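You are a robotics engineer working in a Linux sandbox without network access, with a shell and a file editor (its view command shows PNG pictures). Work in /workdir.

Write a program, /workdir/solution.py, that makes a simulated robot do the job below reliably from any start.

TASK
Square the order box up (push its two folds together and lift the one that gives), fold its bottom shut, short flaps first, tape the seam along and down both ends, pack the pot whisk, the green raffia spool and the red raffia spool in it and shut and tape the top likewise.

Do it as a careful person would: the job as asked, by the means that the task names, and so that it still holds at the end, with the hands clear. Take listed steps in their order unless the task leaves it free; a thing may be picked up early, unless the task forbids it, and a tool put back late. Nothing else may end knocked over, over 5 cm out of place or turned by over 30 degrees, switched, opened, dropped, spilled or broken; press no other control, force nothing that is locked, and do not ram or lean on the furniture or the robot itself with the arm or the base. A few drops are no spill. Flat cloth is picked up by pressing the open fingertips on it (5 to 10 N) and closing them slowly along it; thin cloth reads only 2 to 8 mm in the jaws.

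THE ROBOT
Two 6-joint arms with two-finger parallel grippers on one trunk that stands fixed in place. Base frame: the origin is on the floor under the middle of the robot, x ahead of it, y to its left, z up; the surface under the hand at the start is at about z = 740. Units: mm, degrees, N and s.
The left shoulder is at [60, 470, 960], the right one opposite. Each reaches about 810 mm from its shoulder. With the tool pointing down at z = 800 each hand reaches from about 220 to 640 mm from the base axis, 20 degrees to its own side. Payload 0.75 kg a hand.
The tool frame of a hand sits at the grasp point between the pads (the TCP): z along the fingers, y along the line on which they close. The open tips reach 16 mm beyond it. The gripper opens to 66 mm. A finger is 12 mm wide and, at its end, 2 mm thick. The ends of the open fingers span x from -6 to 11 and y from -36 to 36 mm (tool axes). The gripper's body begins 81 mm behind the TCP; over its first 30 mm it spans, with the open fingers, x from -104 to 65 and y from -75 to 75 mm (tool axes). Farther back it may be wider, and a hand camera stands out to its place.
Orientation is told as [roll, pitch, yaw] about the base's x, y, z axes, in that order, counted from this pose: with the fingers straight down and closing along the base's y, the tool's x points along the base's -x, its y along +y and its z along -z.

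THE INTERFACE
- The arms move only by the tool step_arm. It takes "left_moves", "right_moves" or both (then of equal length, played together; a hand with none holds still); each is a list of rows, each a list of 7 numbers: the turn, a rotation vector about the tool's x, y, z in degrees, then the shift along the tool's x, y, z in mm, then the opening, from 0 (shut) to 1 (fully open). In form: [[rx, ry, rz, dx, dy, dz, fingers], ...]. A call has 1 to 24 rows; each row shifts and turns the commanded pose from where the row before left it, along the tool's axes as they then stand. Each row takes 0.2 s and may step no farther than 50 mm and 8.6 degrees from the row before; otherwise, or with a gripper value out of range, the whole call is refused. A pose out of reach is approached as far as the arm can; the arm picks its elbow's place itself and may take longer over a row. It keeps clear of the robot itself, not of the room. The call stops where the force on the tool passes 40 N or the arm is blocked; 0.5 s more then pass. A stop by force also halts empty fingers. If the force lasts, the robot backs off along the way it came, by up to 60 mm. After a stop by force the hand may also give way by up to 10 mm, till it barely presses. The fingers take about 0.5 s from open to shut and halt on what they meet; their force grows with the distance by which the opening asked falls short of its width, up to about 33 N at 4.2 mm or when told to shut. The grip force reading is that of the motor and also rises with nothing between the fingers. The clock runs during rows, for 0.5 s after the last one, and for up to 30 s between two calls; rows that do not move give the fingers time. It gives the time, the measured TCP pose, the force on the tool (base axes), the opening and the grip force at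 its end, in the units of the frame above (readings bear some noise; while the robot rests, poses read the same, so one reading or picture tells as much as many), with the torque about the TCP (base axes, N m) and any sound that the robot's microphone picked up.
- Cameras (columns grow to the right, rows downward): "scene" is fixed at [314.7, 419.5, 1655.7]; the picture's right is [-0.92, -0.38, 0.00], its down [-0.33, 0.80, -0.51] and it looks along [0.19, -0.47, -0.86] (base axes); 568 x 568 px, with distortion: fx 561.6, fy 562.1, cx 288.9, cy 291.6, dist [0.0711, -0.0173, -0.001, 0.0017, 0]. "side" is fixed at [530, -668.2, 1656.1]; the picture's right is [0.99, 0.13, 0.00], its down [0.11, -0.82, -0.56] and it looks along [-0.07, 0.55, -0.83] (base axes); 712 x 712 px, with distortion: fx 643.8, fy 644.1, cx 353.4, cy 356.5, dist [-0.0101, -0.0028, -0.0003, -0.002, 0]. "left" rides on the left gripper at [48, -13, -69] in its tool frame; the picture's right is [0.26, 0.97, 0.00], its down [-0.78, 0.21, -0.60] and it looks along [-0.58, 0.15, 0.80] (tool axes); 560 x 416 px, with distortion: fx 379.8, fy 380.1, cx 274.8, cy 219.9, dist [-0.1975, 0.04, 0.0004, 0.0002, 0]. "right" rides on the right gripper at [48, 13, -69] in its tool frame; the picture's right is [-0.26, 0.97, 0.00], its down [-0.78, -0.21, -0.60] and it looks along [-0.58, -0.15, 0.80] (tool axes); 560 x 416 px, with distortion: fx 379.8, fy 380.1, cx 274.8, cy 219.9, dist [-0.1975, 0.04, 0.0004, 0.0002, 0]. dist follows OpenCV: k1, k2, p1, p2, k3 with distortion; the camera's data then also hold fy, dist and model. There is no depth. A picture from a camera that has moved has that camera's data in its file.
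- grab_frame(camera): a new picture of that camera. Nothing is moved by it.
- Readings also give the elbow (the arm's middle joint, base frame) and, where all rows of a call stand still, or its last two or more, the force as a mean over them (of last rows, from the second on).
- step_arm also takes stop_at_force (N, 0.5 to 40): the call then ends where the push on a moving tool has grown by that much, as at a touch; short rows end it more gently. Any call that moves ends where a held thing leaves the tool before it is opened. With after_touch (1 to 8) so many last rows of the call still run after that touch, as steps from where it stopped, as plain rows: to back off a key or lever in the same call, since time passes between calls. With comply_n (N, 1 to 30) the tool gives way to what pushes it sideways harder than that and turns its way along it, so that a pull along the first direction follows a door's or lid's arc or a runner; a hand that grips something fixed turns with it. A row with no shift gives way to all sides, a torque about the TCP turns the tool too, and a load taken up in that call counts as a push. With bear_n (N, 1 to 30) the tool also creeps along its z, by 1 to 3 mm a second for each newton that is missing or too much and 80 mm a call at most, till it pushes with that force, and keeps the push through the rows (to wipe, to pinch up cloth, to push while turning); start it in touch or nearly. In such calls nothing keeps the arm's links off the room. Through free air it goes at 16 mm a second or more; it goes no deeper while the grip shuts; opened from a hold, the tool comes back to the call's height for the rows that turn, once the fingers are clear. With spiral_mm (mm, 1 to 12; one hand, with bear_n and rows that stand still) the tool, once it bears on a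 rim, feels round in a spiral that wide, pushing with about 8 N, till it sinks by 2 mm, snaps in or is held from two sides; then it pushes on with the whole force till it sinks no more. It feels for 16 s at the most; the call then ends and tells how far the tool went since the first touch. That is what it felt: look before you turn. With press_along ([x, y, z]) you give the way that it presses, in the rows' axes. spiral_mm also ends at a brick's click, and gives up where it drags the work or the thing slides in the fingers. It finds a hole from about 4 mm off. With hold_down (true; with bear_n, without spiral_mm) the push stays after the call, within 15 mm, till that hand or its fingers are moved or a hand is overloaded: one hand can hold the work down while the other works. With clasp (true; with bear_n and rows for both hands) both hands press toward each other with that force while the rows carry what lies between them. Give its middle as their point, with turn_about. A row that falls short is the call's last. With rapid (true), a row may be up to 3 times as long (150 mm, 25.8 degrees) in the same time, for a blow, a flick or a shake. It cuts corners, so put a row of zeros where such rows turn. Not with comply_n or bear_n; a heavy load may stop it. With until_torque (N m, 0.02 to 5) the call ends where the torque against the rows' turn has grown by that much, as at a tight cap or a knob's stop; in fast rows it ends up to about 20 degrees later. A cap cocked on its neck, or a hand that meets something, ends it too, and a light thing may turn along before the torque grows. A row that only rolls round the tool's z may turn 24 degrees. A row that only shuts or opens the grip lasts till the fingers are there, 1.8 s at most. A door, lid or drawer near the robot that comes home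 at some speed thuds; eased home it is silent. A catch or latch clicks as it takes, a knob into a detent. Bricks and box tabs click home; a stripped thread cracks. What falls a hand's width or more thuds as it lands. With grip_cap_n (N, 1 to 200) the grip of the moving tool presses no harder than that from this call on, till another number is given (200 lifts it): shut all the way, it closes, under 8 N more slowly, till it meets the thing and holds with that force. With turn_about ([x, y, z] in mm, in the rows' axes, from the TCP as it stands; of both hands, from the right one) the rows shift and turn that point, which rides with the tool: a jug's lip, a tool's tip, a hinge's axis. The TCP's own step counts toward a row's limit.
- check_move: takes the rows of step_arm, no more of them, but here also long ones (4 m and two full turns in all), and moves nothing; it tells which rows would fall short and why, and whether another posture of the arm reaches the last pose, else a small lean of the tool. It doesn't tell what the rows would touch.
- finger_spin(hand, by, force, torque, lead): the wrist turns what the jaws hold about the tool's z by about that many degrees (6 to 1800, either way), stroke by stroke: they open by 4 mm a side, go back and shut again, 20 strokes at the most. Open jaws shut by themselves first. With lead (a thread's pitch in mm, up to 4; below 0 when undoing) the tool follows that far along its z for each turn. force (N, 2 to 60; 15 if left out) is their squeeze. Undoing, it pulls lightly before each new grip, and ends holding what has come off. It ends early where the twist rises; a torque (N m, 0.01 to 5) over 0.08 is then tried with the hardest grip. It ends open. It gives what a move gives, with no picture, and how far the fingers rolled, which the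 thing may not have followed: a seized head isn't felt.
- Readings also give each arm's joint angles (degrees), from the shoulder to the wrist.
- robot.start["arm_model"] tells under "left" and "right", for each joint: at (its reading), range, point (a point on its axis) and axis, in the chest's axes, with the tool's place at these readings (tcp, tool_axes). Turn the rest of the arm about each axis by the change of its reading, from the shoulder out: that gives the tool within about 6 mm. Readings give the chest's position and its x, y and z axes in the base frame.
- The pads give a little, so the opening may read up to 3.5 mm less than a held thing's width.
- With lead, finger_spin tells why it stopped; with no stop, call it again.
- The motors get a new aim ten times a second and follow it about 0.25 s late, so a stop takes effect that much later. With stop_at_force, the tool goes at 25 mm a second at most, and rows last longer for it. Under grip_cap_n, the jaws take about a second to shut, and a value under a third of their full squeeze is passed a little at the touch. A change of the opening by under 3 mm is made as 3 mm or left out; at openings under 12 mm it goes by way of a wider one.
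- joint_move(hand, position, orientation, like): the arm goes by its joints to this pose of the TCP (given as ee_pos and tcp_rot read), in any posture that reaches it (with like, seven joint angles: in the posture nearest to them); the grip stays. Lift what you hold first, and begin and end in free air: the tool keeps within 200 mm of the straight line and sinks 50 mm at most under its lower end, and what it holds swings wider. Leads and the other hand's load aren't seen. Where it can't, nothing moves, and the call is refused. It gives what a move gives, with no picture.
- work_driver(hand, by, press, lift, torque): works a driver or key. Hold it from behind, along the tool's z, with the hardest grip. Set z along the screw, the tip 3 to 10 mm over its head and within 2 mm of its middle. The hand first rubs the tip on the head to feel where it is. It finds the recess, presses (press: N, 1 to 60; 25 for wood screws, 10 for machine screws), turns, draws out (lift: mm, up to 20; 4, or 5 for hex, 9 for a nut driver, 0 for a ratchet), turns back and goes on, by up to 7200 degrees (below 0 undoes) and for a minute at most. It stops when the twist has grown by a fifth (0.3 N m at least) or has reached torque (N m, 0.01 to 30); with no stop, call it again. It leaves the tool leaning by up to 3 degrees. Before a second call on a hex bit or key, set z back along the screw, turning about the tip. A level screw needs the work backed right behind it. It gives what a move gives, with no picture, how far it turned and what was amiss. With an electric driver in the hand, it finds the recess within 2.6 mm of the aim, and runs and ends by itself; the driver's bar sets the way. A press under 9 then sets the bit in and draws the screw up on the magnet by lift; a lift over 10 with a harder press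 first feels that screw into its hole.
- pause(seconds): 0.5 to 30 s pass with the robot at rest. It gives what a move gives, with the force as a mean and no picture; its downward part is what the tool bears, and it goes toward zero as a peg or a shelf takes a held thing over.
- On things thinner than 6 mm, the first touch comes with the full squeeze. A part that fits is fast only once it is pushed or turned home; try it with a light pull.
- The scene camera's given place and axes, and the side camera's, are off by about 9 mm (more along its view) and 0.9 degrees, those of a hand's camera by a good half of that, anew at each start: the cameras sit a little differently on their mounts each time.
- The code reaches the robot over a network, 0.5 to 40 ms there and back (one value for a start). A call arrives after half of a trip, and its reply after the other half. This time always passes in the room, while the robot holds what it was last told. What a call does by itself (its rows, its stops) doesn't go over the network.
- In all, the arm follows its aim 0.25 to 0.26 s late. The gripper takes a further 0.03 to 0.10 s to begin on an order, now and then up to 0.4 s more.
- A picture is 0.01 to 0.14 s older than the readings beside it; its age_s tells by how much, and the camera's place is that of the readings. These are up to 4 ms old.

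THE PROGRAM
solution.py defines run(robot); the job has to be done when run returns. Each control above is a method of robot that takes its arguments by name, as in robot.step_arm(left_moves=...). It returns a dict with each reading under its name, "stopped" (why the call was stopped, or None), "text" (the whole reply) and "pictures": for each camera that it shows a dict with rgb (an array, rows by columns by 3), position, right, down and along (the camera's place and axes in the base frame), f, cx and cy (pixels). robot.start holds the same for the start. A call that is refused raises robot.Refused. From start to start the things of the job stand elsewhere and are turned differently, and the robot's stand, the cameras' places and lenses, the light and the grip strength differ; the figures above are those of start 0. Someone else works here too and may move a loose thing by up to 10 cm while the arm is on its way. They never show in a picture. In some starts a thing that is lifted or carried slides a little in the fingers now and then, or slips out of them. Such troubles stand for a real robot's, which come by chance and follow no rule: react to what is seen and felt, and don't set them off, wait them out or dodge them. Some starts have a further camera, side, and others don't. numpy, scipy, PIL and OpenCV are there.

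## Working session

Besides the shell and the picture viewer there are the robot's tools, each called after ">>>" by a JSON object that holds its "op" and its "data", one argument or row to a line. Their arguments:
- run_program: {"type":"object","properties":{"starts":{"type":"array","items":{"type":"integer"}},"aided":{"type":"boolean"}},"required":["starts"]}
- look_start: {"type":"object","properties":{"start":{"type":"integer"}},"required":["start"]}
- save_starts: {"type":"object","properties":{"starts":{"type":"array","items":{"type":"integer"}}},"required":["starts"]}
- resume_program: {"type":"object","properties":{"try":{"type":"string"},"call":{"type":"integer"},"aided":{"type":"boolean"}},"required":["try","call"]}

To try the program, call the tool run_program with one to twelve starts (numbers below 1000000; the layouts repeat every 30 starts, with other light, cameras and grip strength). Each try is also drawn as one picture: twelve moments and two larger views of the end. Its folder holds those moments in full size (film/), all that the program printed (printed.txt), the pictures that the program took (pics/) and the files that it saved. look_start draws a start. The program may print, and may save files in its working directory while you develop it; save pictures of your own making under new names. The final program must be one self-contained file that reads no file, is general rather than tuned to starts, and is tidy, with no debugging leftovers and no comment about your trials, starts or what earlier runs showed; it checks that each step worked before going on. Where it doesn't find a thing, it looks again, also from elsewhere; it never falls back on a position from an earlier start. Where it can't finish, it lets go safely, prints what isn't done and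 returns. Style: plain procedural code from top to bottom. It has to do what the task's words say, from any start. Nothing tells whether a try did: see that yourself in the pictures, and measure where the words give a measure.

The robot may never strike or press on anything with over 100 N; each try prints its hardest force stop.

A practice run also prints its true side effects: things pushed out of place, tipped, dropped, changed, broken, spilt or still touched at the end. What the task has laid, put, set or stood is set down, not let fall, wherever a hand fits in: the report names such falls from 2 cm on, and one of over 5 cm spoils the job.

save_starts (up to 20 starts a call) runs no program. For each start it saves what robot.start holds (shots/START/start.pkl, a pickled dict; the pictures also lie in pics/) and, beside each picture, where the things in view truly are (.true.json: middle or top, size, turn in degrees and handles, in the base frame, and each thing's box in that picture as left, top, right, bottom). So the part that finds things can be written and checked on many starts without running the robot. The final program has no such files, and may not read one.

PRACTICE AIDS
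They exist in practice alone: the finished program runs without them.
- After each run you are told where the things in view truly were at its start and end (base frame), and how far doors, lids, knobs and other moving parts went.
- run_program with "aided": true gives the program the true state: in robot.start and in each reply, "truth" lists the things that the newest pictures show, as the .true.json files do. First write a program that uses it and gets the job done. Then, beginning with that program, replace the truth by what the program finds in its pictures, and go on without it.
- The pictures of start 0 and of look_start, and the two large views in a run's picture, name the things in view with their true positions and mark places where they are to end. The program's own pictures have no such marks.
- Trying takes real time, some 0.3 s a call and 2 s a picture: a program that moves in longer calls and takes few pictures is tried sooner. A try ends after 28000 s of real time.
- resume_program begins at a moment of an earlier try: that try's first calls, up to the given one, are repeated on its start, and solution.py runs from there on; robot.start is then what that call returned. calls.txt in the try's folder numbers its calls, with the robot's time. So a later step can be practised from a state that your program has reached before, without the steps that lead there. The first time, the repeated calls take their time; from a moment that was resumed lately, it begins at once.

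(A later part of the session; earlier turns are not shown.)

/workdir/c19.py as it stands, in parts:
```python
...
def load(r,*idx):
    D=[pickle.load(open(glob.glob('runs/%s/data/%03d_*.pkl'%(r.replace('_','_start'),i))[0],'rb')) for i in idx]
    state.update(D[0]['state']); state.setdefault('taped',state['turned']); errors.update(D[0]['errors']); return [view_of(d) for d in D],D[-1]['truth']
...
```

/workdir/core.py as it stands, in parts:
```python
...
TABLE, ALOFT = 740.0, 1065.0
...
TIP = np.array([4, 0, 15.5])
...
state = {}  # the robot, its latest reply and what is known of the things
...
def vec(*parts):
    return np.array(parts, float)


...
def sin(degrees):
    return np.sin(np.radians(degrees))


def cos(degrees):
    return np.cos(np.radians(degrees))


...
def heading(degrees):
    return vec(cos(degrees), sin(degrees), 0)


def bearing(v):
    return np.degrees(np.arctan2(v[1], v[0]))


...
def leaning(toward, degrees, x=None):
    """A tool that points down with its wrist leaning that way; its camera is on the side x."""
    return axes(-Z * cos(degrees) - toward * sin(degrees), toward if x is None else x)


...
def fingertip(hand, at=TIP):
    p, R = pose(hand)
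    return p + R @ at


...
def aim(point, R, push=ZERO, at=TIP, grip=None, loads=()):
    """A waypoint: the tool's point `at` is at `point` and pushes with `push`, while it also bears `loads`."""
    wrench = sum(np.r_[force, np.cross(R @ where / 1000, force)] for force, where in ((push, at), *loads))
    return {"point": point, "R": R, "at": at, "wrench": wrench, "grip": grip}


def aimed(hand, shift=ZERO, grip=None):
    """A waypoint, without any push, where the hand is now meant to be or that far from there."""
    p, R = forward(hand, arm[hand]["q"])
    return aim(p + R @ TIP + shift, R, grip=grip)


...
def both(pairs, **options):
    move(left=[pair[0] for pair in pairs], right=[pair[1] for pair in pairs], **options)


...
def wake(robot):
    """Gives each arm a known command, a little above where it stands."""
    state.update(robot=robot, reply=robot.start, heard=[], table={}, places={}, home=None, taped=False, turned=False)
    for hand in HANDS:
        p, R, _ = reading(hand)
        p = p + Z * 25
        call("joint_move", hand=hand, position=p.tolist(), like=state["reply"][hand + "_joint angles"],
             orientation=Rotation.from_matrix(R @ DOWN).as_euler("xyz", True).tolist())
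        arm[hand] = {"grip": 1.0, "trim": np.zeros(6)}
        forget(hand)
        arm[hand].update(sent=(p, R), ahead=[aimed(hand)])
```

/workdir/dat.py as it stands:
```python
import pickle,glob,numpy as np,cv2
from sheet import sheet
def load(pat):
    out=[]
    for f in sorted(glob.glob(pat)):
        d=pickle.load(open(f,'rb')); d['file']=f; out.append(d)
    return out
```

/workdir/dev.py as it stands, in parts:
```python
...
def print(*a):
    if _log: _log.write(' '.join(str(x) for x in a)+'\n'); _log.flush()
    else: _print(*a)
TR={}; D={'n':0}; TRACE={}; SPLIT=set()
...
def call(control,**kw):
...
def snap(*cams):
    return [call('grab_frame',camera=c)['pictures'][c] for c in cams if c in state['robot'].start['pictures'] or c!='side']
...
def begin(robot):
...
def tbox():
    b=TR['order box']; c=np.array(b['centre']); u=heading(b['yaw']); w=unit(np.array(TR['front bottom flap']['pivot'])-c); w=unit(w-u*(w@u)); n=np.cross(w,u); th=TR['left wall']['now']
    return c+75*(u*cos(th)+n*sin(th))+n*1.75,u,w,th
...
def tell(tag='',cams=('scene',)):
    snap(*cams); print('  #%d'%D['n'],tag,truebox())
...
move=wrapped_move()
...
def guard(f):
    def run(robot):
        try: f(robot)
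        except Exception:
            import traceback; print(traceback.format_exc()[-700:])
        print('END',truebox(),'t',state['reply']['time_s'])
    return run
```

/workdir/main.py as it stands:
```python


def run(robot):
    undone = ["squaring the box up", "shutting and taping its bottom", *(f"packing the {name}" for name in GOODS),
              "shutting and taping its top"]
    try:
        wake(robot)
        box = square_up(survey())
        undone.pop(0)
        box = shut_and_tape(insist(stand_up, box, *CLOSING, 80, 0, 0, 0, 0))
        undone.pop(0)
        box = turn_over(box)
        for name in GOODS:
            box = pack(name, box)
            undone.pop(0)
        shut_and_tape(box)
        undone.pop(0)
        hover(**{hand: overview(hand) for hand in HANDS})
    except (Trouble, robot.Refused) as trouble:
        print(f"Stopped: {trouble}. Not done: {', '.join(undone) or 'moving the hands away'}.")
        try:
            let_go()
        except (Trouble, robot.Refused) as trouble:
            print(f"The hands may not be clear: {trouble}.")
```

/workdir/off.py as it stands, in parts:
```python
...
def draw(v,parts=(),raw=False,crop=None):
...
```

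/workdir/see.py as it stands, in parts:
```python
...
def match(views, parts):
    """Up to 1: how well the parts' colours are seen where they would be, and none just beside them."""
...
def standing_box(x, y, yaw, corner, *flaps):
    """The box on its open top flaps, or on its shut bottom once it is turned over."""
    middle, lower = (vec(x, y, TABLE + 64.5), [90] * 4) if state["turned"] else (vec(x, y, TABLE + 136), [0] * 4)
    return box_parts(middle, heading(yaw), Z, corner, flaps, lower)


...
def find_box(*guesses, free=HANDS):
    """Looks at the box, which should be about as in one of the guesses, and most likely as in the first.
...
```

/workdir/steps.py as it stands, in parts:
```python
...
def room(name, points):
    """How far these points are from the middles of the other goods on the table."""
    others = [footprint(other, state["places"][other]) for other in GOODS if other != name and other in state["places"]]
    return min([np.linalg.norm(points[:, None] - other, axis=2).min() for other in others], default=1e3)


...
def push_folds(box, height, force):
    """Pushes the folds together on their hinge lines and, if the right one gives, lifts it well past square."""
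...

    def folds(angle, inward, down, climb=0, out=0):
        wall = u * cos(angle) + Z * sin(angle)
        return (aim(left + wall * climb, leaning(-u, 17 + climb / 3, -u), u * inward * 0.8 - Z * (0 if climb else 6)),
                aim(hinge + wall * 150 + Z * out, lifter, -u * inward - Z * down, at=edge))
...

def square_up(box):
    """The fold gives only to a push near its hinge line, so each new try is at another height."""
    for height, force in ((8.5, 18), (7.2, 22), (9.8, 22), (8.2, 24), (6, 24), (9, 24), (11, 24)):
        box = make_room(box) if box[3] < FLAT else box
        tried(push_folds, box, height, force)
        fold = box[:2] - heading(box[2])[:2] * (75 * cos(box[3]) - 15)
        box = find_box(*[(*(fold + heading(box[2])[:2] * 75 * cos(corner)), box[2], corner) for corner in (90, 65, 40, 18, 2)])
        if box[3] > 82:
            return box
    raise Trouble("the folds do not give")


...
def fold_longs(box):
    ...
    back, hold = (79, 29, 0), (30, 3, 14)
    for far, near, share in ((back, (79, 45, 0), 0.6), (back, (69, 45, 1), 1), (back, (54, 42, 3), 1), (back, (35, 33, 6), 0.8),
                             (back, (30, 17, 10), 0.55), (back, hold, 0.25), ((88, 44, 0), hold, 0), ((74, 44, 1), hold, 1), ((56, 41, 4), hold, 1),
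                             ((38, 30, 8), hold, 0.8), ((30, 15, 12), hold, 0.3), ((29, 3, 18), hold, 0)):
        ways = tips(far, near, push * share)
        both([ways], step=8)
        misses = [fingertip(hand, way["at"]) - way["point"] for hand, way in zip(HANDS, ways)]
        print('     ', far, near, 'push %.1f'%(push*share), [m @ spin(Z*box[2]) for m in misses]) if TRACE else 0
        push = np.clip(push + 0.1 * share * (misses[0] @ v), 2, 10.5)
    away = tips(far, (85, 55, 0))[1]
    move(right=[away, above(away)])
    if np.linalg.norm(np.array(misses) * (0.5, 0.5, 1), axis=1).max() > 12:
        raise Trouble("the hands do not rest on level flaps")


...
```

```bash
cd /workdir; ./L 200 | grep -v 'fold_longs:'
```

```text
087_start2

resumed 086_start2/state/309.8.pkl fold_shorts 0.7
[386 -149 -49 87 90 90 1 2]
  #179  T[385 -148 876] yaw -48 wz 100 th 88 bot 91 94 0 0 top 0 0 0 1
  #181  T[385 -148 876] yaw -48 wz 100 th 88 bot 91 94 0 0 top 0 0 0 1
  #185  T[383 -151 876] yaw -47 wz 100 th 87 bot 91 94 5 3 top 0 0 0 1
      (79, 29, 0) (79, 45, 0) push 4.5 [array([-1, -8, 7]), array([-2, -0, -0])]
  #187  T[386 -149 877] yaw -47 wz 100 th 87 bot 91 94 10 7 top 0 0 0 1
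      (79, 29, 0) (69, 45, 1) push 7.0 [array([-1, -8, 7]), array([-2, -1, -1])]
  #189  T[390 -145 876] yaw -47 wz 100 th 87 bot 91 94 20 9 top 0 0 0 1
      (79, 29, 0) (54, 42, 3) push 6.2 [array([0, -3, 7]), array([-2, -2, -2])]
  #191  T[390 -145 876] yaw -47 wz 100 th 87 bot 91 94 44 9 top 0 0 0 1
      (79, 29, 0) (35, 33, 6) push 4.8 [array([1, -3, 7]), array([-2, -1, -3])]
  #193  T[388 -147 876] yaw -47 wz 100 th 87 bot 91 94 67 5 top 0 0 2 0
      (79, 29, 0) (30, 17, 10) push 3.1 [array([1, -3, 7]), array([-3, 0, 0])]
  #195  T[386 -149 876] yaw -47 wz 100 th 87 bot 91 94 90 2 top 0 0 4 0
      (79, 29, 0) (30, 3, 14) push 1.4 [array([1, -3, 7]), array([-3, -2, -1])]
  #197  T[386 -149 876] yaw -47 wz 100 th 87 bot 91 94 90 1 top 0 0 4 0
      (88, 44, 0) (30, 3, 14) push 0.0 [array([1, -1, 5]), array([-3, -1, -1])]
  #199  T[387 -148 876] yaw -47 wz 100 th 87 bot 91 94 90 8 top 0 0 3 0
      (74, 44, 1) (30, 3, 14) push 5.5 [array([-1, -6, 7]), array([-2, -1, -1])]
  #201  T[386 -149 876] yaw -47 wz 100 th 87 bot 91 94 90 14 top 0 0 3 0
      (56, 41, 4) (30, 3, 14) push 4.9 [array([2, 7, 8]), array([-2, -1, -1])]
  #203  T[386 -149 876] yaw -47 wz 100 th 87 bot 91 94 90 31 top 0 0 3 0
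      (38, 30, 8) (30, 3, 14) push 4.5 [array([3, 12, 6]), array([-2, -1, -1])]
  #205  T[386 -149 876] yaw -47 wz 100 th 87 bot 91 94 90 69 top 0 0 3 0
      (30, 15, 12) (30, 3, 14) push 2.0 [array([1, 1, 2]), array([-3, -1, -1])]
  #207  T[386 -148 876] yaw -47 wz 100 th 88 bot 96 94 90 90 top 0 0 3 0
      (29, 3, 18) (30, 3, 14) push 0.0 [array([-1, -1, 1]), array([-2, -1, -1])]
  #209  T[385 -149 876] yaw -47 wz 100 th 88 bot 97 94 90 90 top 0 0 5 -1
  #211 end T[385 -149 876] yaw -47 wz 100 th 88 bot 97 94 90 90 top 0 0 5 -1
END T[385 -149 876] yaw -47 wz 100 th 88 bot 97 94 90 90 top 0 0 5 -1 t 335.9
```

```bash
cd /workdir; sed -i 's/push = np.clip(push + 0.1 \* share \* (misses\[0\] @ v), 2, 10.5)/push = np.clip(push + 0.1 * share * (misses[0] @ v + 4), 2, 10.5)/; /print(.     ., far, near/d' steps.py; ./M 220 086_start18; ls runs/086_start18/data | tr '\n' ' '; sed -n '85,135p' runs/086_start18/calls.txt | cut -c1-120
```

```text
086_start18

#30 calibrate [474 -180 -63] min 0.89 T[471 -174 746] -62 wz L[9 1 1 -8 -30 45] R[-11 1 -2 17 6 -20]
#32 recognise tape 0.45 [568 -458 157] err [67 6]
#36 recognise green 0.34 [383 182 -16] err [-85 -146]
#38 recognise green 0.48 [475 324] err [7 -4]
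#48 reach_for red r 0.85 [685 208] err [8 -6]
#55 recognise green 0.43 [475 325] err [7 -3]
#64 reach_for pot w 0.51 [470 166 172] err [7 -4]
#72 recognise green 0.39 [475 326] err [7 -2]
make_room@78 #78 [473 -180 -63 2] 0.92 T[471 -174 746] -62 wz 0 th 2 bot 0 0 0 0
make_room@87 #87 [433 -149 -90 1] 0.92 T[429 -145 746] -90 wz 0 th 2 bot 0 0 0 0
square_up@110 #110 [428 -52 -93 35] 0.92 T[423 -47 788] -92 wz 0 th 36 bot 0 0 0 0
Stopped: the box does not look as it should. Not done: squaring the box up, shutting and taping its bottom, packing the pot whisk, packing the green raffia spool, packing the red raffia spool, shutting and taping its top
END T[450 178 792] -100 wz 0 th 40 bot 0 0 0 0 top 0 0 0 0 t 260.9
005_scene.pkl 006_left.pkl 007_right.pkl 009_left.pkl 011_left.pkl 012_scene.pkl 014_left.pkl 016_left.pkl 017_scene.pkl 020_right.pkl 022_right.pkl 023_scene.pkl 026_right.pkl 028_right.pkl 029_scene.pkl 032_right.pkl 034_right.pkl 036_left.pkl 038_left.pkl 042_left.pkl 044_left.pkl 055_left.pkl 057_left.pkl 060_left.pkl 062_left.pkl 072_left.pkl 074_left.pkl 076_scene.pkl 077_left.pkl 078_right.pkl 085_scene.pkl 086_left.pkl 087_right.pkl 108_scene.pkl 109_left.pkl 110_right.pkl 123_scene.pkl 124_left.pkl 125_right.pkl 127_scene.pkl 128_left.pkl 129_right.pkl 131_scene.pkl 132_left.pkl 133_right.pkl 85 138.9 s grab_frame
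86 139.1 s grab_frame
87 139.2 s grab_frame
88 141.8 s step_arm
89 145.5 s step_arm
90 146.2 s step_arm
91 146.9 s step_arm
92 148.2 s step_arm
93 149.2 s step_arm
94 150.1 s step_arm
95 151.0 s step_arm
96 151.9 s step_arm
97 152.9 s step_arm
98 155.5 s step_arm
99 157.8 s step_arm
100 159.3 s pause
101 162.0 s step_arm
102 167.3 s step_arm
103 169.7 s step_arm
104 173.3 s step_arm
105 179.8 s pause
106 183.8 s step_arm
107 186.6 s step_arm
108 186.6 s grab_frame
109 186.7 s grab_frame
110 186.8 s grab_frame
111 197.1 s step_arm
112 199.9 s step_arm
113 200.6 s step_arm
114 201.4 s step_arm
115 202.7 s step_arm
116 205.3 s step_arm
117 210.4 s step_arm
118 212.5 s step_arm
119 216.1 s step_arm
120 222.6 s pause
121 226.6 s step_arm
122 230.1 s step_arm
123 230.1 s grab_frame
124 230.2 s grab_frame
125 230.3 s grab_frame
126 240.6 s step_arm
127 240.6 s grab_frame
128 240.8 s grab_frame
129 240.8 s grab_frame
130 251.3 s step_arm
131 251.3 s grab_frame
132 251.4 s grab_frame
133 251.4 s grab_frame
134 259.9 s step_arm
135 260.9 s step_arm
```

View /workdir/runs/086_start18/film.png

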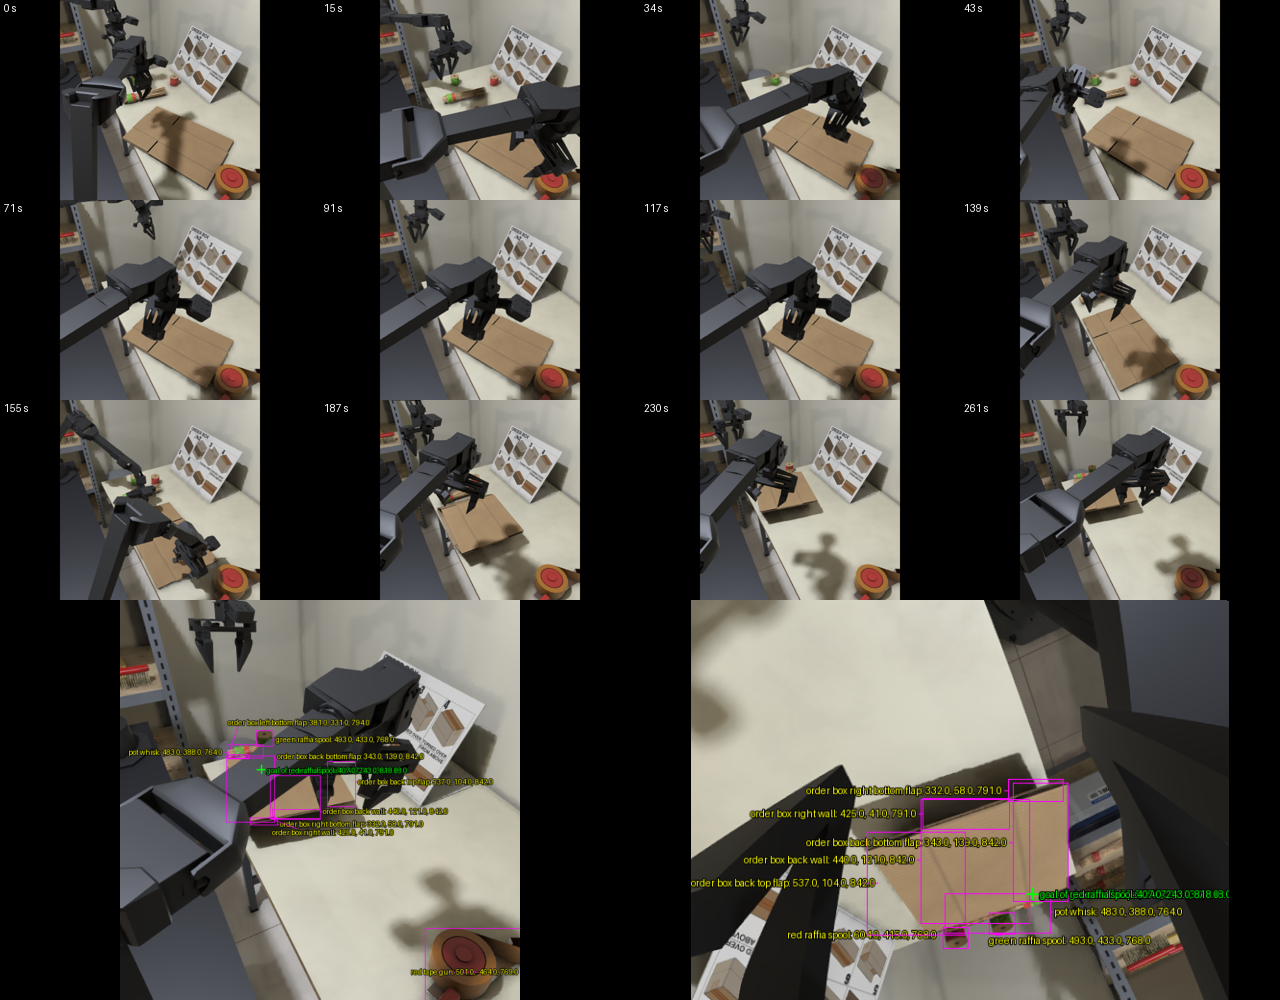

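```bash
cd /workdir; cat >> dev.py <<'E'
def foldrep():
    snap('scene'); C,u,w,th=tbox(); c=np.array(TR['order box']['centre']); B=np.column_stack([u,np.cross(Z,u),Z]); o=vec(*(c-u*137.5)[:2],TABLE)
    print('     #%d th %.0f c%s yaw %.0f wz %.0f'%(D['n'],th,c,bearing(u),w[2]*100),'L',(fingertip('left')-o)@B,'R',(fingertip('right',TIP-Y*33)-o)@B-vec(275+150*cos(th),0,150*sin(th)))
E
cat > e1.py <<'E'
def go(r):
    begin(r); box=state['box']; TRACE['push_folds']=foldrep; SPLIT.add('push_folds')
    print(box); push_folds(box,8.5,18); tell('end',('scene',))
run=guard(go)
E
./mk see.py steps.py main.py dev.py e1.py
```

```text
(no output)
```

>>> {"op": "resume_program", "data": {
  "try": "086_start18",
  "call": 87,
  "aided": true
}}

```text
start 18: the program ran to its end; ended at 194 s after 69 calls; force stops 0; side effects: none; picture: runs/088_start18/film.png
truly, at the start (base frame, mm): order box middle [436.0, -108.0, 742.0], turned -62.0 degrees; pot whisk middle [463.0, 170.0, 764.0], turned -97.0 degrees; order box inside top [387.0, -134.0, 818.0], turned -62.0 degrees; green raffia spool middle [468.0, 328.0, 768.0], turned 128.0 degrees; red raffia spool middle [677.0, 214.0, 768.0], turned -115.0 degrees; order box left bottom flap middle [323.0, -97.0, 748.0], turned to 0.0 degrees (shut 90.0, open 0.0); order box left wall middle [407.0, -53.0, 748.0], turned to 2.0 degrees (shut 90.0, open 0.0); order box front bottom flap middle [348.0, -154.0, 742.0], turned to 0.0 degrees (shut 90.0, open 0.0); order box left top flap middle [491.0, -9.0, 748.0], turned to 0.0 degrees (shut 90.0, open 0.0); order box front top flap middle [523.0, -62.0, 742.0], turned to 0.0 degrees (shut 90.0, open 0.0); order box back bottom flap middle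 [418.0, -287.0, 751.0], turned to 0.0 degrees (shut 90.0, open 0.0); order box back wall middle [505.0, -241.0, 751.0], turned to 178.0 degrees (shut 90.0, open 0.0); order box back top flap middle [593.0, -195.0, 751.0], turned to 0.0 degrees (shut 90.0, open 0.0); order box right bottom flap middle [451.0, -341.0, 744.0], turned to -0.0 degrees (shut 90.0, open 0.0); order box right top flap middle [619.0, -252.0, 744.0], turned to -0.0 degrees (shut 90.0, open 0.0)
truly, at the end (base frame, mm): order box middle [423.0, -51.0, 742.0], turned -90.0 degrees; pot whisk middle [449.0, 193.0, 765.0], turned -88.0 degrees; order box inside top [368.0, -51.0, 818.0], turned -90.0 degrees; green raffia spool middle [468.0, 328.0, 768.0], turned 128.0 degrees; red raffia spool middle [578.0, 271.0, 768.0], turned -115.0 degrees; order box back wall middle [423.0, -49.0, 895.0], turned to 89.2 degrees (shut 90.0, open 0.0); order box right wall middle [422.0, -189.0, 819.0], turned to 90.8 degrees (shut 90.0, open 0.0); order box left wall middle [424.0, 89.0, 819.0], turned to 90.8 degrees (shut 90.0, open 0.0); order box back bottom flap middle [324.0, -48.0, 895.0], turned to 0.1 degrees (shut 90.0, open 0.0); order box back top flap middle [522.0, -49.0, 895.0], turned to 0.1 degrees (shut 90.0, open 0.0); order box right bottom flap middle [327.0, -189.0, 819.0], turned to 0.0 degrees (shut 90.0, open 0.0); order box right top flap middle [517.0, -190.0, 819.0], turned to 0.0 degrees (shut 90.0, open 0.0); order box left bottom flap middle [329.0, 90.0, 819.0], turned to 0.0 degrees (shut 90.0, open 0.0); order box left top flap middle [519.0, 89.0, 819.0], turned to 0.0 degrees (shut 90.0, open 0.0); order box front bottom flap middle [324.0, -50.0, 742.0], turned to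 0.0 degrees (shut 90.0, open 0.0); order box front top flap middle [522.0, -52.0, 742.0], turned to 0.0 degrees (shut 90.0, open 0.0)
truly, parts that move: order box left bottom flap turns from 90 (shut) to 0 (open) degrees: 0 at the start, 0 to 0 on the way, 0 at the end; order box left wall turns from 90 (shut) to 0 (open) degrees: 2 at the start, 2 to 135 on the way, 90.8 at the end; order box front bottom flap turns from 90 (shut) to 0 (open) degrees: 0 at the start, 0 to 0.1 on the way, 0 at the end; order box left top flap turns from 90 (shut) to 0 (open) degrees: 0 at the start, 0 to 0 on the way, 0 at the end; order box front top flap turns from 90 (shut) to 0 (open) degrees: 0 at the start, 0 to 0.1 on the way, 0 at the end; order box back bottom flap turns from 90 (shut) to 0 (open) degrees: 0 at the start, 0 to 0.1 on the way, 0.1 at the end; order box back wall turns from 90 (shut) to 0 (open) degrees: 178 at the start, 45 to 178 on the way, 89.2 at the end; order box back top flap turns from 90 (shut) to 0 (open) degrees: 0 at the start, 0 to 0.1 on the way, 0.1 at the end
```

```bash
cd /workdir; ./L 200 | sed 's/ q\[[^]]*\]//g; s/  */ /g; s/push_folds//' | awk '/^ #[0-9]+ th/{printf "%s", $0; next} {printf "\n%s", $0}'
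```

```text
088_start18

resumed 086_start18/state/138.9.pkl make_room 0.6
[433 -149 -90 1]
 :871 l e[-1 5 5] F[-14 12 -9] w0 | r e[-1 1 -6] F[-9 -2 -4] w66 #89 th 2 c[429 -70 742] yaw -90 wz 0 L [-16 -5 330] R [19 -9 314]
 :872 l e[1 1 8] F[2 -2 4] w0 | r e[-5 -1 -7] F[2 1 3] w66 #91 th 2 c[429 -70 742] yaw -90 wz 0 L [-12 -3 23] R [21 -13 3]
 :874 l e[1 -1 6] F[-14 15 18] w0 | r e[3 1 5] F[-2 -4 15] w66 #95 th 2 c[429 -70 742] yaw -90 wz 0 L [-10 -3 2] R [19 -5 -4]
 :881 r e[2 1 2] F[3 1 -8] w66 #97 th 2 c[429 -70 742] yaw -90 wz 0 L [-10 -3 2] R [19 -5 1]
 :881 r e[1 1 1] F[1 1 -8] w66 #99 th 2 c[429 -70 742] yaw -90 wz 0 L [-10 -3 2] R [19 -6 2]
 :881 r e[1 1 1] F[2 -1 -8] w66 #101 th 2 c[429 -70 742] yaw -90 wz 0 L [-10 -3 2] R [19 -6 3]
 :881 r e[2 1 1] F[4 1 -8] w66 #103 th 2 c[429 -70 742] yaw -90 wz 0 L [-10 -3 2] R [19 -6 3]
 :881 r e[2 1 1] F[3 -0 -8] w66 #105 th 2 c[429 -70 742] yaw -90 wz 0 L [-10 -3 2] R [19 -6 5]
 :886 l e[0 -0 -0] F[-3 4 -1] w0 | r e[4 -6 2] F[1 -4 -4] w66 #107 th 2 c[430 -62 742] yaw -90 wz 0 L [-3 -5 2] R [4 -14 5]
 :886 l e[1 1 0] F[-1 8 2] w0 | r e[4 -5 2] F[1 -8 -5] w66 #109 th 2 c[430 -61 742] yaw -90 wz 0 L [-3 -4 2] R [4 -14 5]
 :886 l e[2 1 -0] F[-2 15 3] w0 | r e[4 -4 2] F[4 -15 -4] w66 #111 th 2 c[430 -61 742] yaw -90 wz 0 L [-3 -4 2] R [4 -14 5]
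 :898 l e[1 -0 0] F[-1 13 3] w0 | r e[1 0 1] F[0 -14 -8] w66 #113 th 9 c[431 -61 742] yaw -91 wz 0 L [-3 -6 2] R [4 -9 5]
 :898 l e[1 0 0] F[-2 18 4] w0 | r e[1 0 1] F[2 -18 -5] w66 #115 th 9 c[431 -61 742] yaw -90 wz 0 L [-3 -4 2] R [3 -14 5]
 :898 l e[1 0 0] F[-2 18 2] w0 | r e[2 0 0] F[2 -19 -7] w66 #117 th 10 c[432 -61 742] yaw -90 wz 0 L [-3 -5 2] R [3 -14 5]
 :900 l e[1 0 -0] F[-3 16 3] w0 | r e[1 1 1] F[-1 -16 -4] w66 #120 th 21 c[431 -61 742] yaw -90 wz 0 L [-4 -4 2] R [3 -13 5]
 :900 l e[1 1 -0] F[-5 17 4] w0 | r e[1 4 5] F[0 -13 -2] w66 #122 th 37 c[431 -61 742] yaw -91 wz 0 L [-4 -6 2] R [4 -9 4]
 :908 l e[1 1 -0] F[-3 13 3] w0 | r e[1 4 6] F[-0 -12 -0] w66 #124 th 37 c[431 -61 742] yaw -91 wz 0 L [-4 -6 2] R [4 -9 4]
 :908 l e[4 10 -15] F[14 1 -10] w0 | r e[3 1 10] F[-3 -13 3] w66 #126 th 50 c[434 -72 744] yaw -91 wz 0 L [-4 -7 6] R [6 -10 1]
 :908 l e[5 10 -11] F[14 2 -8] w0 | r e[4 5 13] F[-1 -10 7] w66 #128 th 69 c[435 -81 756] yaw -91 wz 0 L [-4 -6 29] R [17 -10 -4]
 :908 l e[-3 -2 -8] F[13 -4 -8] w0 | r e[1 10 8] F[-5 -8 6] w66 #130 th 88 c[429 -84 764] yaw -90 wz 0 L [-2 -6 44] R [26 -11 0]
 :908 l e[-1 -1 -6] F[11 -4 -7] w0 | r e[-2 -2 -2] F[-8 -13 1] w66 #132 th 93 c[428 -70 767] yaw -91 wz 0 L [-2 -5 49] R [30 -10 2]
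 :908 l e[5 7 -5] F[10 1 -6] w0 | r e[4 -12 -4] F[-6 -15 5] w66 #134 th 94 c[434 -52 766] yaw -91 wz 0 L [-4 -5 51] R [28 -11 3]
 :909 l e[-2 -1 -6] F[10 -7 -7] w0 #136 th 85 c[425 -39 742] yaw -92 wz 0 L [-3 -5 56] R [3 -9 3]
 :909 l e[-1 -1 -3] F[0 -0 -7] w0 #138 th 85 c[425 -39 742] yaw -92 wz 0 L [-53 -5 223] R [3 -9 3]
 :910 r e[-5 4 0] F[-9 -7 8] w66 #140 th 96 c[425 -39 742] yaw -92 wz 0 L [-53 -5 224] R [3 -8 3]
 :910 r e[-4 5 5] F[-7 -5 8] w65 #142 th 108 c[425 -39 742] yaw -92 wz 0 L [-53 -5 224] R [4 -8 3]
 :910 r e[-6 6 1] F[-5 -3 4] w66 #144 th 129 c[424 -52 742] yaw -91 wz 0 L [-66 -1 225] R [4 -11 5]
 :910 r e[-2 -0 2] F[-11 -12 10] w66 #146 th 135 c[424 -58 742] yaw -91 wz 0 L [-72 -1 225] R [3 -7 4]
 :912 r e[-3 -1 -2] F[12 11 -1] w66 #149 th 120 c[423 -51 742] yaw -90 wz 0 L [-65 5 228] R [4 -8 5]
 :912 r e[-2 -0 0] F[8 8 -2] w66 #151 th 92 c[423 -51 742] yaw -90 wz 0 L [-65 5 228] R [-21 -7 15]
 :912 r e[-3 1 -0] F[11 8 -1] w66 #153 th 91 c[423 -51 742] yaw -90 wz 0 L [-65 5 228] R [14 -9 30]
 :912 r e[-2 -0 -1] F[1 0 -7] w66 #155 th 91 c[423 -51 742] yaw -90 wz 0 L [-65 5 229] R [16 -7 75]
 #156 end T[423 -50 819] yaw -90 wz 0 th 91 bot 0 0 0 0 top 0 0 0 0
END T[423 -50 819] yaw -90 wz 0 th 91 bot 0 0 0 0 top 0 0 0 0 t 193.9
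```

```bash
cd /workdir; python3 - <<'E'
s=open('steps.py').read()
a=s.index('    def folds(angle, inward, down, climb=0, out=0):'); b=s.index('def square_up')
new='''    def folds(angle, inward, down, shift=0, out=0):
        """The left hand leans back from the rising wall, and shifts to the right to have room for that."""
        tilt = max(17, angle - 47)
        return (aim(left + u * shift + Z * (tilt - 17) / 11, leaning(-u, tilt, -u), u * inward * (1 if shift else 0.8) - Z * (2 if shift else 6)),
                aim(hinge + u * (150 * cos(angle) + shift) + Z * (150 * sin(angle) + out), lifter, -u * inward - Z * down, at=edge))
    if flat:
        if span < 405:
            return
        both([folds(8, 13, -1), folds(8, force, 0), folds(10, force, 0)], step=5)
        call("pause", seconds=1)
        both([folds(20, force - 3, 2), folds(34, 13, 2)], step=7)
        shortened = span - np.linalg.norm(fingertip("right", edge) - fingertip("left"))
        if shortened < 9:
            both([folds(4, 10, 0), folds(2, 0, 0)], step=10)
            move(left=aimed("left", Z * 10 - u * 12), right=aimed("right", u * 12))
        if not 9 <= shortened < 45:
            return
    stages = ((36, 12, 2, 1), (46, 11, 2, 22), (57, 10, 3, 48), (68, 9, 4, 68), (80, 7, 7, 75), (93, 5, 10, 75))
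    both([folds(*stage) for stage in stages if stage[0] > box[3]], step=8)
    move(left=[aimed("left", Z * 8 - u * 15), aimed("left", Z * 170 - u * 50)])
    move(right=[folds(*stage, 75)[1] for stage in ((103, 2, 10), (115, 1, 8), (130, 0, 7), (137, 0, 7))], step=8)
    call("pause", seconds=6)
    move(right=[folds(angle, 0, 0, 75, out)[1] for angle, out in ((125, 8), (105, 14), (90, 25), (90, 70))], step=12)


'''
open('steps.py','w').write(s[:a]+new+s[b:])
E
cat > F <<'E'
#!/bin/bash
cd /workdir; ./L 200 ${1:--} | sed 's/ q\[[^]]*\]//g; s/  */ /g; s/push_folds//; s/ w[0-9]*//g; s/ wz 0//' | awk '/^ #[0-9]+ th/{printf "%s", $0; next} {printf "\n%s", $0}' | awk '!/ th 2 c/' ; echo
E
chmod +x F; ./mk see.py steps.py main.py dev.py e1.py
```

```text
(no output)
```

>>> {"op": "resume_program", "data": {
  "try": "086_start18",
  "call": 87,
  "aided": true
}}

```text
start 18: the program ran to its end; ended at 192 s after 67 calls; force stops 0; side effects: none; picture: runs/089_start18/film.png
truly, at the start (base frame, mm): order box middle [436.0, -108.0, 742.0], turned -62.0 degrees; pot whisk middle [463.0, 170.0, 764.0], turned -97.0 degrees; order box inside top [387.0, -134.0, 818.0], turned -62.0 degrees; green raffia spool middle [468.0, 328.0, 768.0], turned 128.0 degrees; red raffia spool middle [677.0, 214.0, 768.0], turned -115.0 degrees; order box left bottom flap middle [323.0, -97.0, 748.0], turned to 0.0 degrees (shut 90.0, open 0.0); order box left wall middle [407.0, -53.0, 748.0], turned to 2.0 degrees (shut 90.0, open 0.0); order box front bottom flap middle [348.0, -154.0, 742.0], turned to 0.0 degrees (shut 90.0, open 0.0); order box left top flap middle [491.0, -9.0, 748.0], turned to 0.0 degrees (shut 90.0, open 0.0); order box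 front top flap middle [523.0, -62.0, 742.0], turned to 0.0 degrees (shut 90.0, open 0.0); order box back bottom flap middle [418.0, -287.0, 751.0], turned to 0.0 degrees (shut 90.0, open 0.0); order box back wall middle [505.0, -241.0, 751.0], turned to 178.0 degrees (shut 90.0, open 0.0); order box back top flap middle [593.0, -195.0, 751.0], turned to 0.0 degrees (shut 90.0, open 0.0); order box right bottom flap middle [451.0, -341.0, 744.0], turned to -0.0 degrees (shut 90.0, open 0.0); order box right top flap middle [619.0, -252.0, 744.0], turned to -0.0 degrees (shut 90.0, open 0.0)
truly, at the end (base frame, mm): order box middle [424.0, -132.0, 742.0], turned -90.0 degrees; pot whisk middle [449.0, 193.0, 765.0], turned -88.0 degrees; order box inside top [369.0, -132.0, 818.0], turned -90.0 degrees; green raffia spool middle [468.0, 328.0, 768.0], turned 128.0 degrees; red raffia spool middle [578.0, 271.0, 768.0], turned -115.0 degrees; order box left wall middle [424.0, 9.0, 819.0], turned to 91.2 degrees (shut 90.0, open 0.0); order box back wall middle [424.0, -129.0, 895.0], turned to 88.8 degrees (shut 90.0, open 0.0); order box left bottom flap middle [329.0, 9.0, 819.0], turned to 0.0 degrees (shut 90.0, open 0.0); order box left top flap middle [519.0, 8.0, 819.0], turned to 0.0 degrees (shut 90.0, open 0.0); order box right wall middle [423.0, -270.0, 819.0], turned to 91.2 degrees (shut 90.0, open 0.0); order box back bottom flap middle [325.0, -129.0, 895.0], turned to 0.0 degrees (shut 90.0, open 0.0); order box back top flap middle [523.0, -130.0, 895.0], turned to 0.0 degrees (shut 90.0, open 0.0); order box right bottom flap middle [328.0, -270.0, 819.0], turned to 0.0 degrees (shut 90.0, open 0.0); order box right top flap middle [518.0, -271.0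, 819.0], turned to 0.0 degrees (shut 90.0, open 0.0); order box front bottom flap middle [325.0, -132.0, 742.0], turned to 0.1 degrees (shut 90.0, open 0.0); order box front top flap middle [522.0, -133.0, 742.0], turned to 0.1 degrees (shut 90.0, open 0.0)
truly, parts that move: order box left bottom flap turns from 90 (shut) to 0 (open) degrees: 0 at the start, 0 to 0 on the way, 0 at the end; order box left wall turns from 90 (shut) to 0 (open) degrees: 2 at the start, 2 to 135 on the way, 91.2 at the end; order box front bottom flap turns from 90 (shut) to 0 (open) degrees: 0 at the start, 0 to 0.1 on the way, 0.1 at the end; order box left top flap turns from 90 (shut) to 0 (open) degrees: 0 at the start, 0 to 0 on the way, 0 at the end; order box front top flap turns from 90 (shut) to 0 (open) degrees: 0 at the start, 0 to 0.1 on the way, 0.1 at the end; order box back bottom flap turns from 90 (shut) to 0 (open) degrees: 0 at the start, 0 to 0 on the way, 0 at the end; order box back wall turns from 90 (shut) to 0 (open) degrees: 178 at the start, 45 to 178 on the way, 88.8 at the end; order box back top flap turns from 90 (shut) to 0 (open) degrees: 0 at the start, 0 to 0 on the way, 0 at the end
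```

```bash
cd /workdir; ./F
```

```text
089_start18

resumed 086_start18/state/138.9.pkl make_room 0.5
[433 -149 -90 1]
 :899 l e[0 0 0] F[-4 14 1] | r e[1 0 -0] F[2 -12 -8] #111 th 7 c[430 -61 743] yaw -91z 0 L [-3 -6 3] R [4 -10 9]
 :899 l e[0 0 0] F[-4 20 2] | r e[0 0 1] F[2 -18 -6] #113 th 8 c[430 -61 742] yaw -91z 0 L [-3 -6 3] R [4 -11 5]
 :899 l e[0 0 0] F[-1 19 2] | r e[1 1 0] F[0 -17 -8] #115 th 10 c[430 -61 742] yaw -91z 0 L [-3 -6 3] R [4 -10 5]
 :901 l e[1 0 0] F[-9 21 2] | r e[1 1 1] F[-1 -16 -6] #118 th 21 c[430 -62 742] yaw -91z 0 L [-4 -6 3] R [3 -10 4]
 :901 l e[1 0 -0] F[6 8 1] | r e[1 2 2] F[-1 -12 -2] #120 th 36 c[431 -62 742] yaw -91z 0 L [-4 -6 2] R [3 -11 4]
 :909 l e[1 1 -0] F[-8 20 0] | r e[1 3 2] F[0 -12 -2] #122 th 38 c[430 -63 742] yaw -91z 0 L [-5 -5 2] R [3 -10 4]
 :909 l e[2 1 -0] F[-11 24 6] | r e[-1 7 5] F[-1 -8 -0] #124 th 50 c[430 -84 742] yaw -91z 0 L [-5 -4 2] R [4 -12 3]
 :909 l e[-0 -1 -0] F[-12 22 6] | r e[-2 10 5] F[-1 -6 -0] #126 th 63 c[428 -112 742] yaw -91z 0 L [-5 -5 2] R [4 -12 3]
 :909 l e[3 0 0] F[-10 22 6] | r e[-3 0 -2] F[-1 -9 -5] #128 th 68 c[429 -132 742] yaw -92z 0 L [-6 -6 3] R [3 -11 3]
 :909 l e[-2 -4 -0] F[11 -4 -3] | r e[-2 -2 -2] F[-8 -11 1] #130 th 82 c[426 -144 742] yaw -91z 0 L [-7 -5 4] R [3 -11 3]
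 :909 l e[-5 -4 -0] F[3 0 1] | r e[-1 -2 -3] F[-6 -9 4] #132 th 96 c[424 -144 744] yaw -90z 0 L [-7 -4 5] R [5 -10 4]
 :910 l e[-2 -0 -5] F[11 -9 -10] #134 th 96 c[421 -140 742] yaw -90z 0 L [-22 2 8] R [3 -11 4]
 :910 l e[-1 -1 -4] F[-1 -1 -7] #136 th 96 c[421 -140 742] yaw -90z 0 L [-56 4 171] R [3 -11 4]
 :911 r e[-5 1 -3] F[-8 -6 4] #138 th 105 c[421 -140 742] yaw -90z 0 L [-56 4 173] R [3 -11 4]
 :911 r e[-4 1 -4] F[-8 -6 4] #140 th 117 c[421 -140 742] yaw -90z 0 L [-56 4 173] R [3 -10 4]
 :911 r e[-4 -1 -3] F[-9 -5 3] #142 th 131 c[421 -140 742] yaw -90z 0 L [-56 4 174] R [3 -10 4]
 :911 r e[0 -3 2] F[-10 -10 13] #144 th 135 c[425 -137 742] yaw -90z 0 L [-52 0 174] R [3 -9 4]
 :913 r e[-1 -2 -3] F[10 8 -3] #147 th 122 c[424 -132 742] yaw -90z 0 L [-47 2 177] R [3 -9 6]
 :913 r e[-3 0 -2] F[10 7 -3] #149 th 93 c[424 -132 742] yaw -90z 0 L [-47 2 177] R [-22 -12 12]
 :913 r e[-0 -1 -0] F[10 7 -2] #151 th 91 c[424 -132 742] yaw -90z 0 L [-47 2 178] R [12 -9 30]
 :913 r e[-1 -2 -2] F[1 -0 -7] #153 th 91 c[424 -132 742] yaw -90z 0 L [-47 2 178] R [13 -10 74]
 #154 end T[424 -130 819] yaw -90z 0 th 91 bot 0 0 0 0 top 0 0 0 0
END T[424 -130 819] yaw -90z 0 th 91 bot 0 0 0 0 top 0 0 0 0 t 191.7
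```

```bash
cd /workdir; python3 - <<'E'
s=open('steps.py').read()
s=s.replace('''    def folds(angle, inward, down, shift=0, out=0):
        """The left hand leans back from the rising wall, and shifts to the right to have room for that."""
        tilt = max(17, angle - 47)
        return (aim(left + u * shift + Z * (tilt - 17) / 11, leaning(-u, tilt, -u), u * inward * (1 if shift else 0.8) - Z * (2 if shift else 6)),
''','''    wanting = np.clip(165 - room(None, left[None, :2]), 0, 85)

    def folds(angle, inward, down, share=0, out=0):
        """The left hand leans back from the rising wall, and first shifts as far from the goods as that needs."""
        tilt, shift = max(17, angle - 47), wanting * share
        return (aim(left + u * shift + Z * (tilt - 17) / 11, leaning(-u, tilt, -u), u * inward * 0.85 - Z * (2 if share else 6)),
''')
s=s.replace("((36, 12, 2, 1), (46, 11, 2, 22), (57, 10, 3, 48), (68, 9, 4, 68), (80, 7, 7, 75), (93, 5, 10, 75))","((36, 12, 2, 0.02), (46, 11, 2, 0.3), (57, 10, 3, 0.65), (68, 9, 4, 0.9), (80, 7, 7, 1), (93, 5, 10, 1))")
s=s.replace("folds(*stage, 75)[1]","folds(*stage, 1)[1]").replace("folds(angle, 0, 0, 75, out)","folds(angle, 0, 0, 1, out)")
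s=s.replace('''        fold = box[:2] - heading(box[2])[:2] * (75 * cos(box[3]) - 15)
        box = find_box(*[(*(fold + heading(box[2])[:2] * 75 * cos(corner)), box[2], corner) for corner in (90, 65, 40, 18, 2)])
''','''        box = find_box(*[(*(box[:2] + heading(box[2])[:2] * (75 * (cos(corner) - cos(box[3])) + shift)), box[2], corner)
                         for corner in (90, 65, 40, 18, 2) for shift in (35, 70, 0)])
''')
open('steps.py','w').write(s)
s=open('core.py').read()
s=s.replace("home=None, taped=False, turned=False)","home=None, worked=False, taped=False, turned=False)")
open('core.py','w').write(s)
E
cat c19.py; cat off.py; python3 - <<'E'
import pickle,glob
for f in sorted(glob.glob('/workdir/runs/08[0-7]*/data/*_left.pkl')):
    d=pickle.load(open(f,'rb'))
    if d['tag'].startswith('tape/') :
        t=d['truth']; e='top' if d['state']['turned'] else 'bottom'
        print(f[14:],d['tag'],[round(t.get('%s %s flap'%(n,e),{'now':-999})['now']) for n in('front','back')])
E
```

```text
from off import *
import glob
def load(r,*idx):
    D=[pickle.load(open(glob.glob('runs/%s/data/%03d_*.pkl'%(r.replace('_','_start'),i))[0],'rb')) for i in idx]
    state.update(D[0]['state']); state.setdefault('taped',state['turned']); errors.update(D[0]['errors']); return [view_of(d) for d in D],D[-1]['truth']
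if __name__=='__main__':
  for r in('071_3','069_7'):
    fs=sorted(glob.glob('runs/%s/data/*_scene.pkl'%r.replace('_','_start')))
    for f in fs:
        d=pickle.load(open(f,'rb')); n=int(f.split('/')[-1][:3])
        if not d['tag'].endswith(('seat','fold_shorts','spread')): continue
        V,T=load(r,n,n+1,n+2); C,u,w,th=true_box(T); e='top' if state['turned'] else 'bottom'; fl=[T['order box %s %s flap'%(k,e)]['now'] if 'order box %s %s flap'%(k,e) in T else T['%s %s flap'%(k,e)]['now'] for k in('left','right','front','back')]
        s,b=best(V,any_box,[(*C[:2],bearing(u),th,*fl)],(30,30,10,12,20,20,20,20)); print(r,n,d['tag'],fl,b,'%.2f'%s)
        for k in(4,5): print('   ',k,[('%d:%.3f'%(a,match(V,any_box(*np.where(np.arange(8)==k,a,b))))) for a in(0,30,50,70,90)])
# offline harness: exec core+see and feed pickles
import sys,time
from dat import *
exec(open('/workdir/core.py').read()+open('/workdir/see.py').read())
np.set_printoptions(precision=1,suppress=True,linewidth=200)
def reset():
    state.update(table={},taped=False)
    for k in errors: errors[k]=errors[k]*0
def view_of(d):
    global call,reading
    call=lambda *a,**k:{'pictures':{d['name']:d['cam']}}
    reading=lambda h:d['read'][h] if 'read' in d else (*d['pose'][h],d['q'][h])
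    v=look(d['name']); v['d']=d; return v
PAL=np.uint8([[0,0,0],[200,200,200],[80,130,170],[0,0,255],[0,200,0],[0,150,255]])
def draw(v,parts=(),raw=False,crop=None):
    if raw:
        c=v['d']['cam']; K=np.array([[c['f'],0,c['cx']],[0,c['fy'],c['cy']],[0,0,1]])
        im=cv2.remap(c['rgb'][...,::-1].copy(),*cv2.initUndistortRectifyMap(K,c['dist'],None,v['lens'],v['colours'].shape[::-1],cv2.CV_32FC1),1)
    else:
        im=PAL[v['colours']]; o=np.int32(v["outline"][v["outline"][:,2]>0]); im[o[:,1],o[:,0]]=(255,0,255)
    k=2; im=cv2.resize(im,None,fx=k,fy=k,interpolation=cv2.INTER_CUBIC if raw else cv2.INTER_NEAREST); S=silhouettes(v,parts)
    for _,p in S: cv2.polylines(im,[np.int32((p*k+(k-1)/2)*16)],True,(255,255,0),1,cv2.LINE_AA,4)
    if crop is not None and S:
        P=np.vstack([p for _,p in S])*k; c=(P.min(0)+P.max(0))/2; r=np.ptp(P,axis=0).max()/2+crop
        im=cv2.getRectSubPix(im,(int(min(2*r,1400)),)*2,(float(c[0]),float(c[1])))
    return im
def true_box(T):
    b=T['order box']; c=np.array(b['centre']); piv=np.array(T['front bottom flap']['pivot'])
    u=heading(b['yaw']); w=unit(piv-c); w=unit(w-u*(w@u)); n=np.cross(w,u); th=T['left wall']['now']
    return c+75*(u*cos(th)+n*sin(th))+n*1.75,u,w,th
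081_start0/data/189_left.pkl tape/go [90, 90]
081_start0/data/197_left.pkl tape/go [90, 90]
081_start0/data/201_left.pkl tape/go [90, 90]
082_start0/data/190_left.pkl tape/go [90, 90]
082_start0/data/197_left.pkl tape/go [90, 90]
082_start0/data/203_left.pkl tape/go [90, 90]
083_start1/data/195_left.pkl tape/go [90, 90]
083_start1/data/201_left.pkl tape/go [90, 90]
083_start1/data/204_left.pkl tape/go [90, 90]
084_start0/data/435_left.pkl tape/tried [6, 14]
084_start0/data/438_left.pkl tape/tried [6, 14]
084_start0/data/502_left.pkl tape/tried [90, -2]
084_start0/data/508_left.pkl tape/tried [90, -2]
084_start0/data/511_left.pkl tape/tried [90, -2]
085_start0/data/452_left.pkl tape/go [90, 90]
085_start0/data/456_left.pkl tape/go [90, 90]
085_start0/data/458_left.pkl tape/go [90, 90]
086_start4/data/189_left.pkl tape/tried [-5, 26]
086_start4/data/193_left.pkl tape/tried [-5, 26]
086_start4/data/252_left.pkl tape/tried [-15, 35]
086_start4/data/255_left.pkl tape/tried [-15, 35]
086_start4/data/258_left.pkl tape/tried [-15, 35]
086_start4/data/313_left.pkl tape/tried [-1, 90]
086_start4/data/318_left.pkl tape/tried [-1, 90]
086_start4/data/322_left.pkl tape/tried [-1, 90]
086_start5/data/210_left.pkl tape/tried [-8, 32]
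086_start5/data/215_left.pkl tape/tried [-2, 24]
086_start5/data/275_left.pkl tape/tried [1, 90]
086_start5/data/280_left.pkl tape/tried [1, 90]
086_start5/data/283_left.pkl tape/tried [1, 90]
```

```bash
cd /workdir; cat > c23.py <<'E'
from c19 import *
ims=[]
for r,n in(('081_0',189),('082_0',190),('083_1',195),('085_0',452),('084_0',435),('084_0',502),('086_4',189),('086_4',313),('086_5',275)):
    V,T=load(r,n); b=state['box']; e='top' if state['turned'] else 'bottom'
    print(r,n,[round(T['%s %s flap'%(k,e)]['now']) for k in('front','back')],b[:4],' '.join('%d/%d:%.2f'%(a,c,match(V,standing_box(*b[:4],90,90,a,c))) for a,c in((90,90),(60,90),(35,90),(0,90),(90,60),(90,30))))
    ims.append(cv2.resize(draw(V[0],standing_box(*b[:4],90,90,90,90),raw=True),(420,333)))
cv2.imwrite('v/a.png',np.vstack([np.hstack(ims[i:i+3]) for i in(0,3,6)]))
E
python3 c23.py
```

```text
081_0 189 [90, 90] [ 384.5 -156.   -45.2   87.4] 90/90:0.89 60/90:0.81 35/90:0.67 0/90:0.67 90/60:0.85 90/30:0.80
082_0 190 [90, 90] [ 384.3 -156.8  -45.1   87.8] 90/90:0.89 60/90:0.81 35/90:0.68 0/90:0.69 90/60:0.82 90/30:0.85
083_1 195 [90, 90] [ 386.  -152.6  -51.8   79. ] 90/90:0.88 60/90:0.78 35/90:0.61 0/90:0.63 90/60:0.84 90/30:0.80
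085_0 452 [90, 90] [ 394.2 -158.   -47.6   93.4] 90/90:0.88 60/90:0.77 35/90:0.65 0/90:0.66 90/60:0.78 90/30:0.78
084_0 435 [6, 14] [ 406.2 -146.1  -49.4   92. ] 90/90:0.53 60/90:0.45 35/90:0.47 0/90:0.28 90/60:0.42 90/30:0.39
084_0 502 [90, -2] [452.4  32.5 -79.4  93. ] 90/90:0.85 60/90:0.82 35/90:0.82 0/90:0.84 90/60:0.83 90/30:0.77
086_4 189 [-5, 26] [ 388.8 -148.3  -41.1   89.3] 90/90:0.75 60/90:0.75 35/90:0.77 0/90:0.78 90/60:0.73 90/30:0.72
086_4 313 [-1, 90] [448.  -73.2 -48.8  86.2] 90/90:0.84 60/90:0.81 35/90:0.78 0/90:0.82 90/60:0.83 90/30:0.80
086_5 275 [1, 90] [381.2 -62.  -55.1  92.1] 90/90:0.82 60/90:0.80 35/90:0.79 0/90:0.80 90/60:0.79 90/30:0.78
```

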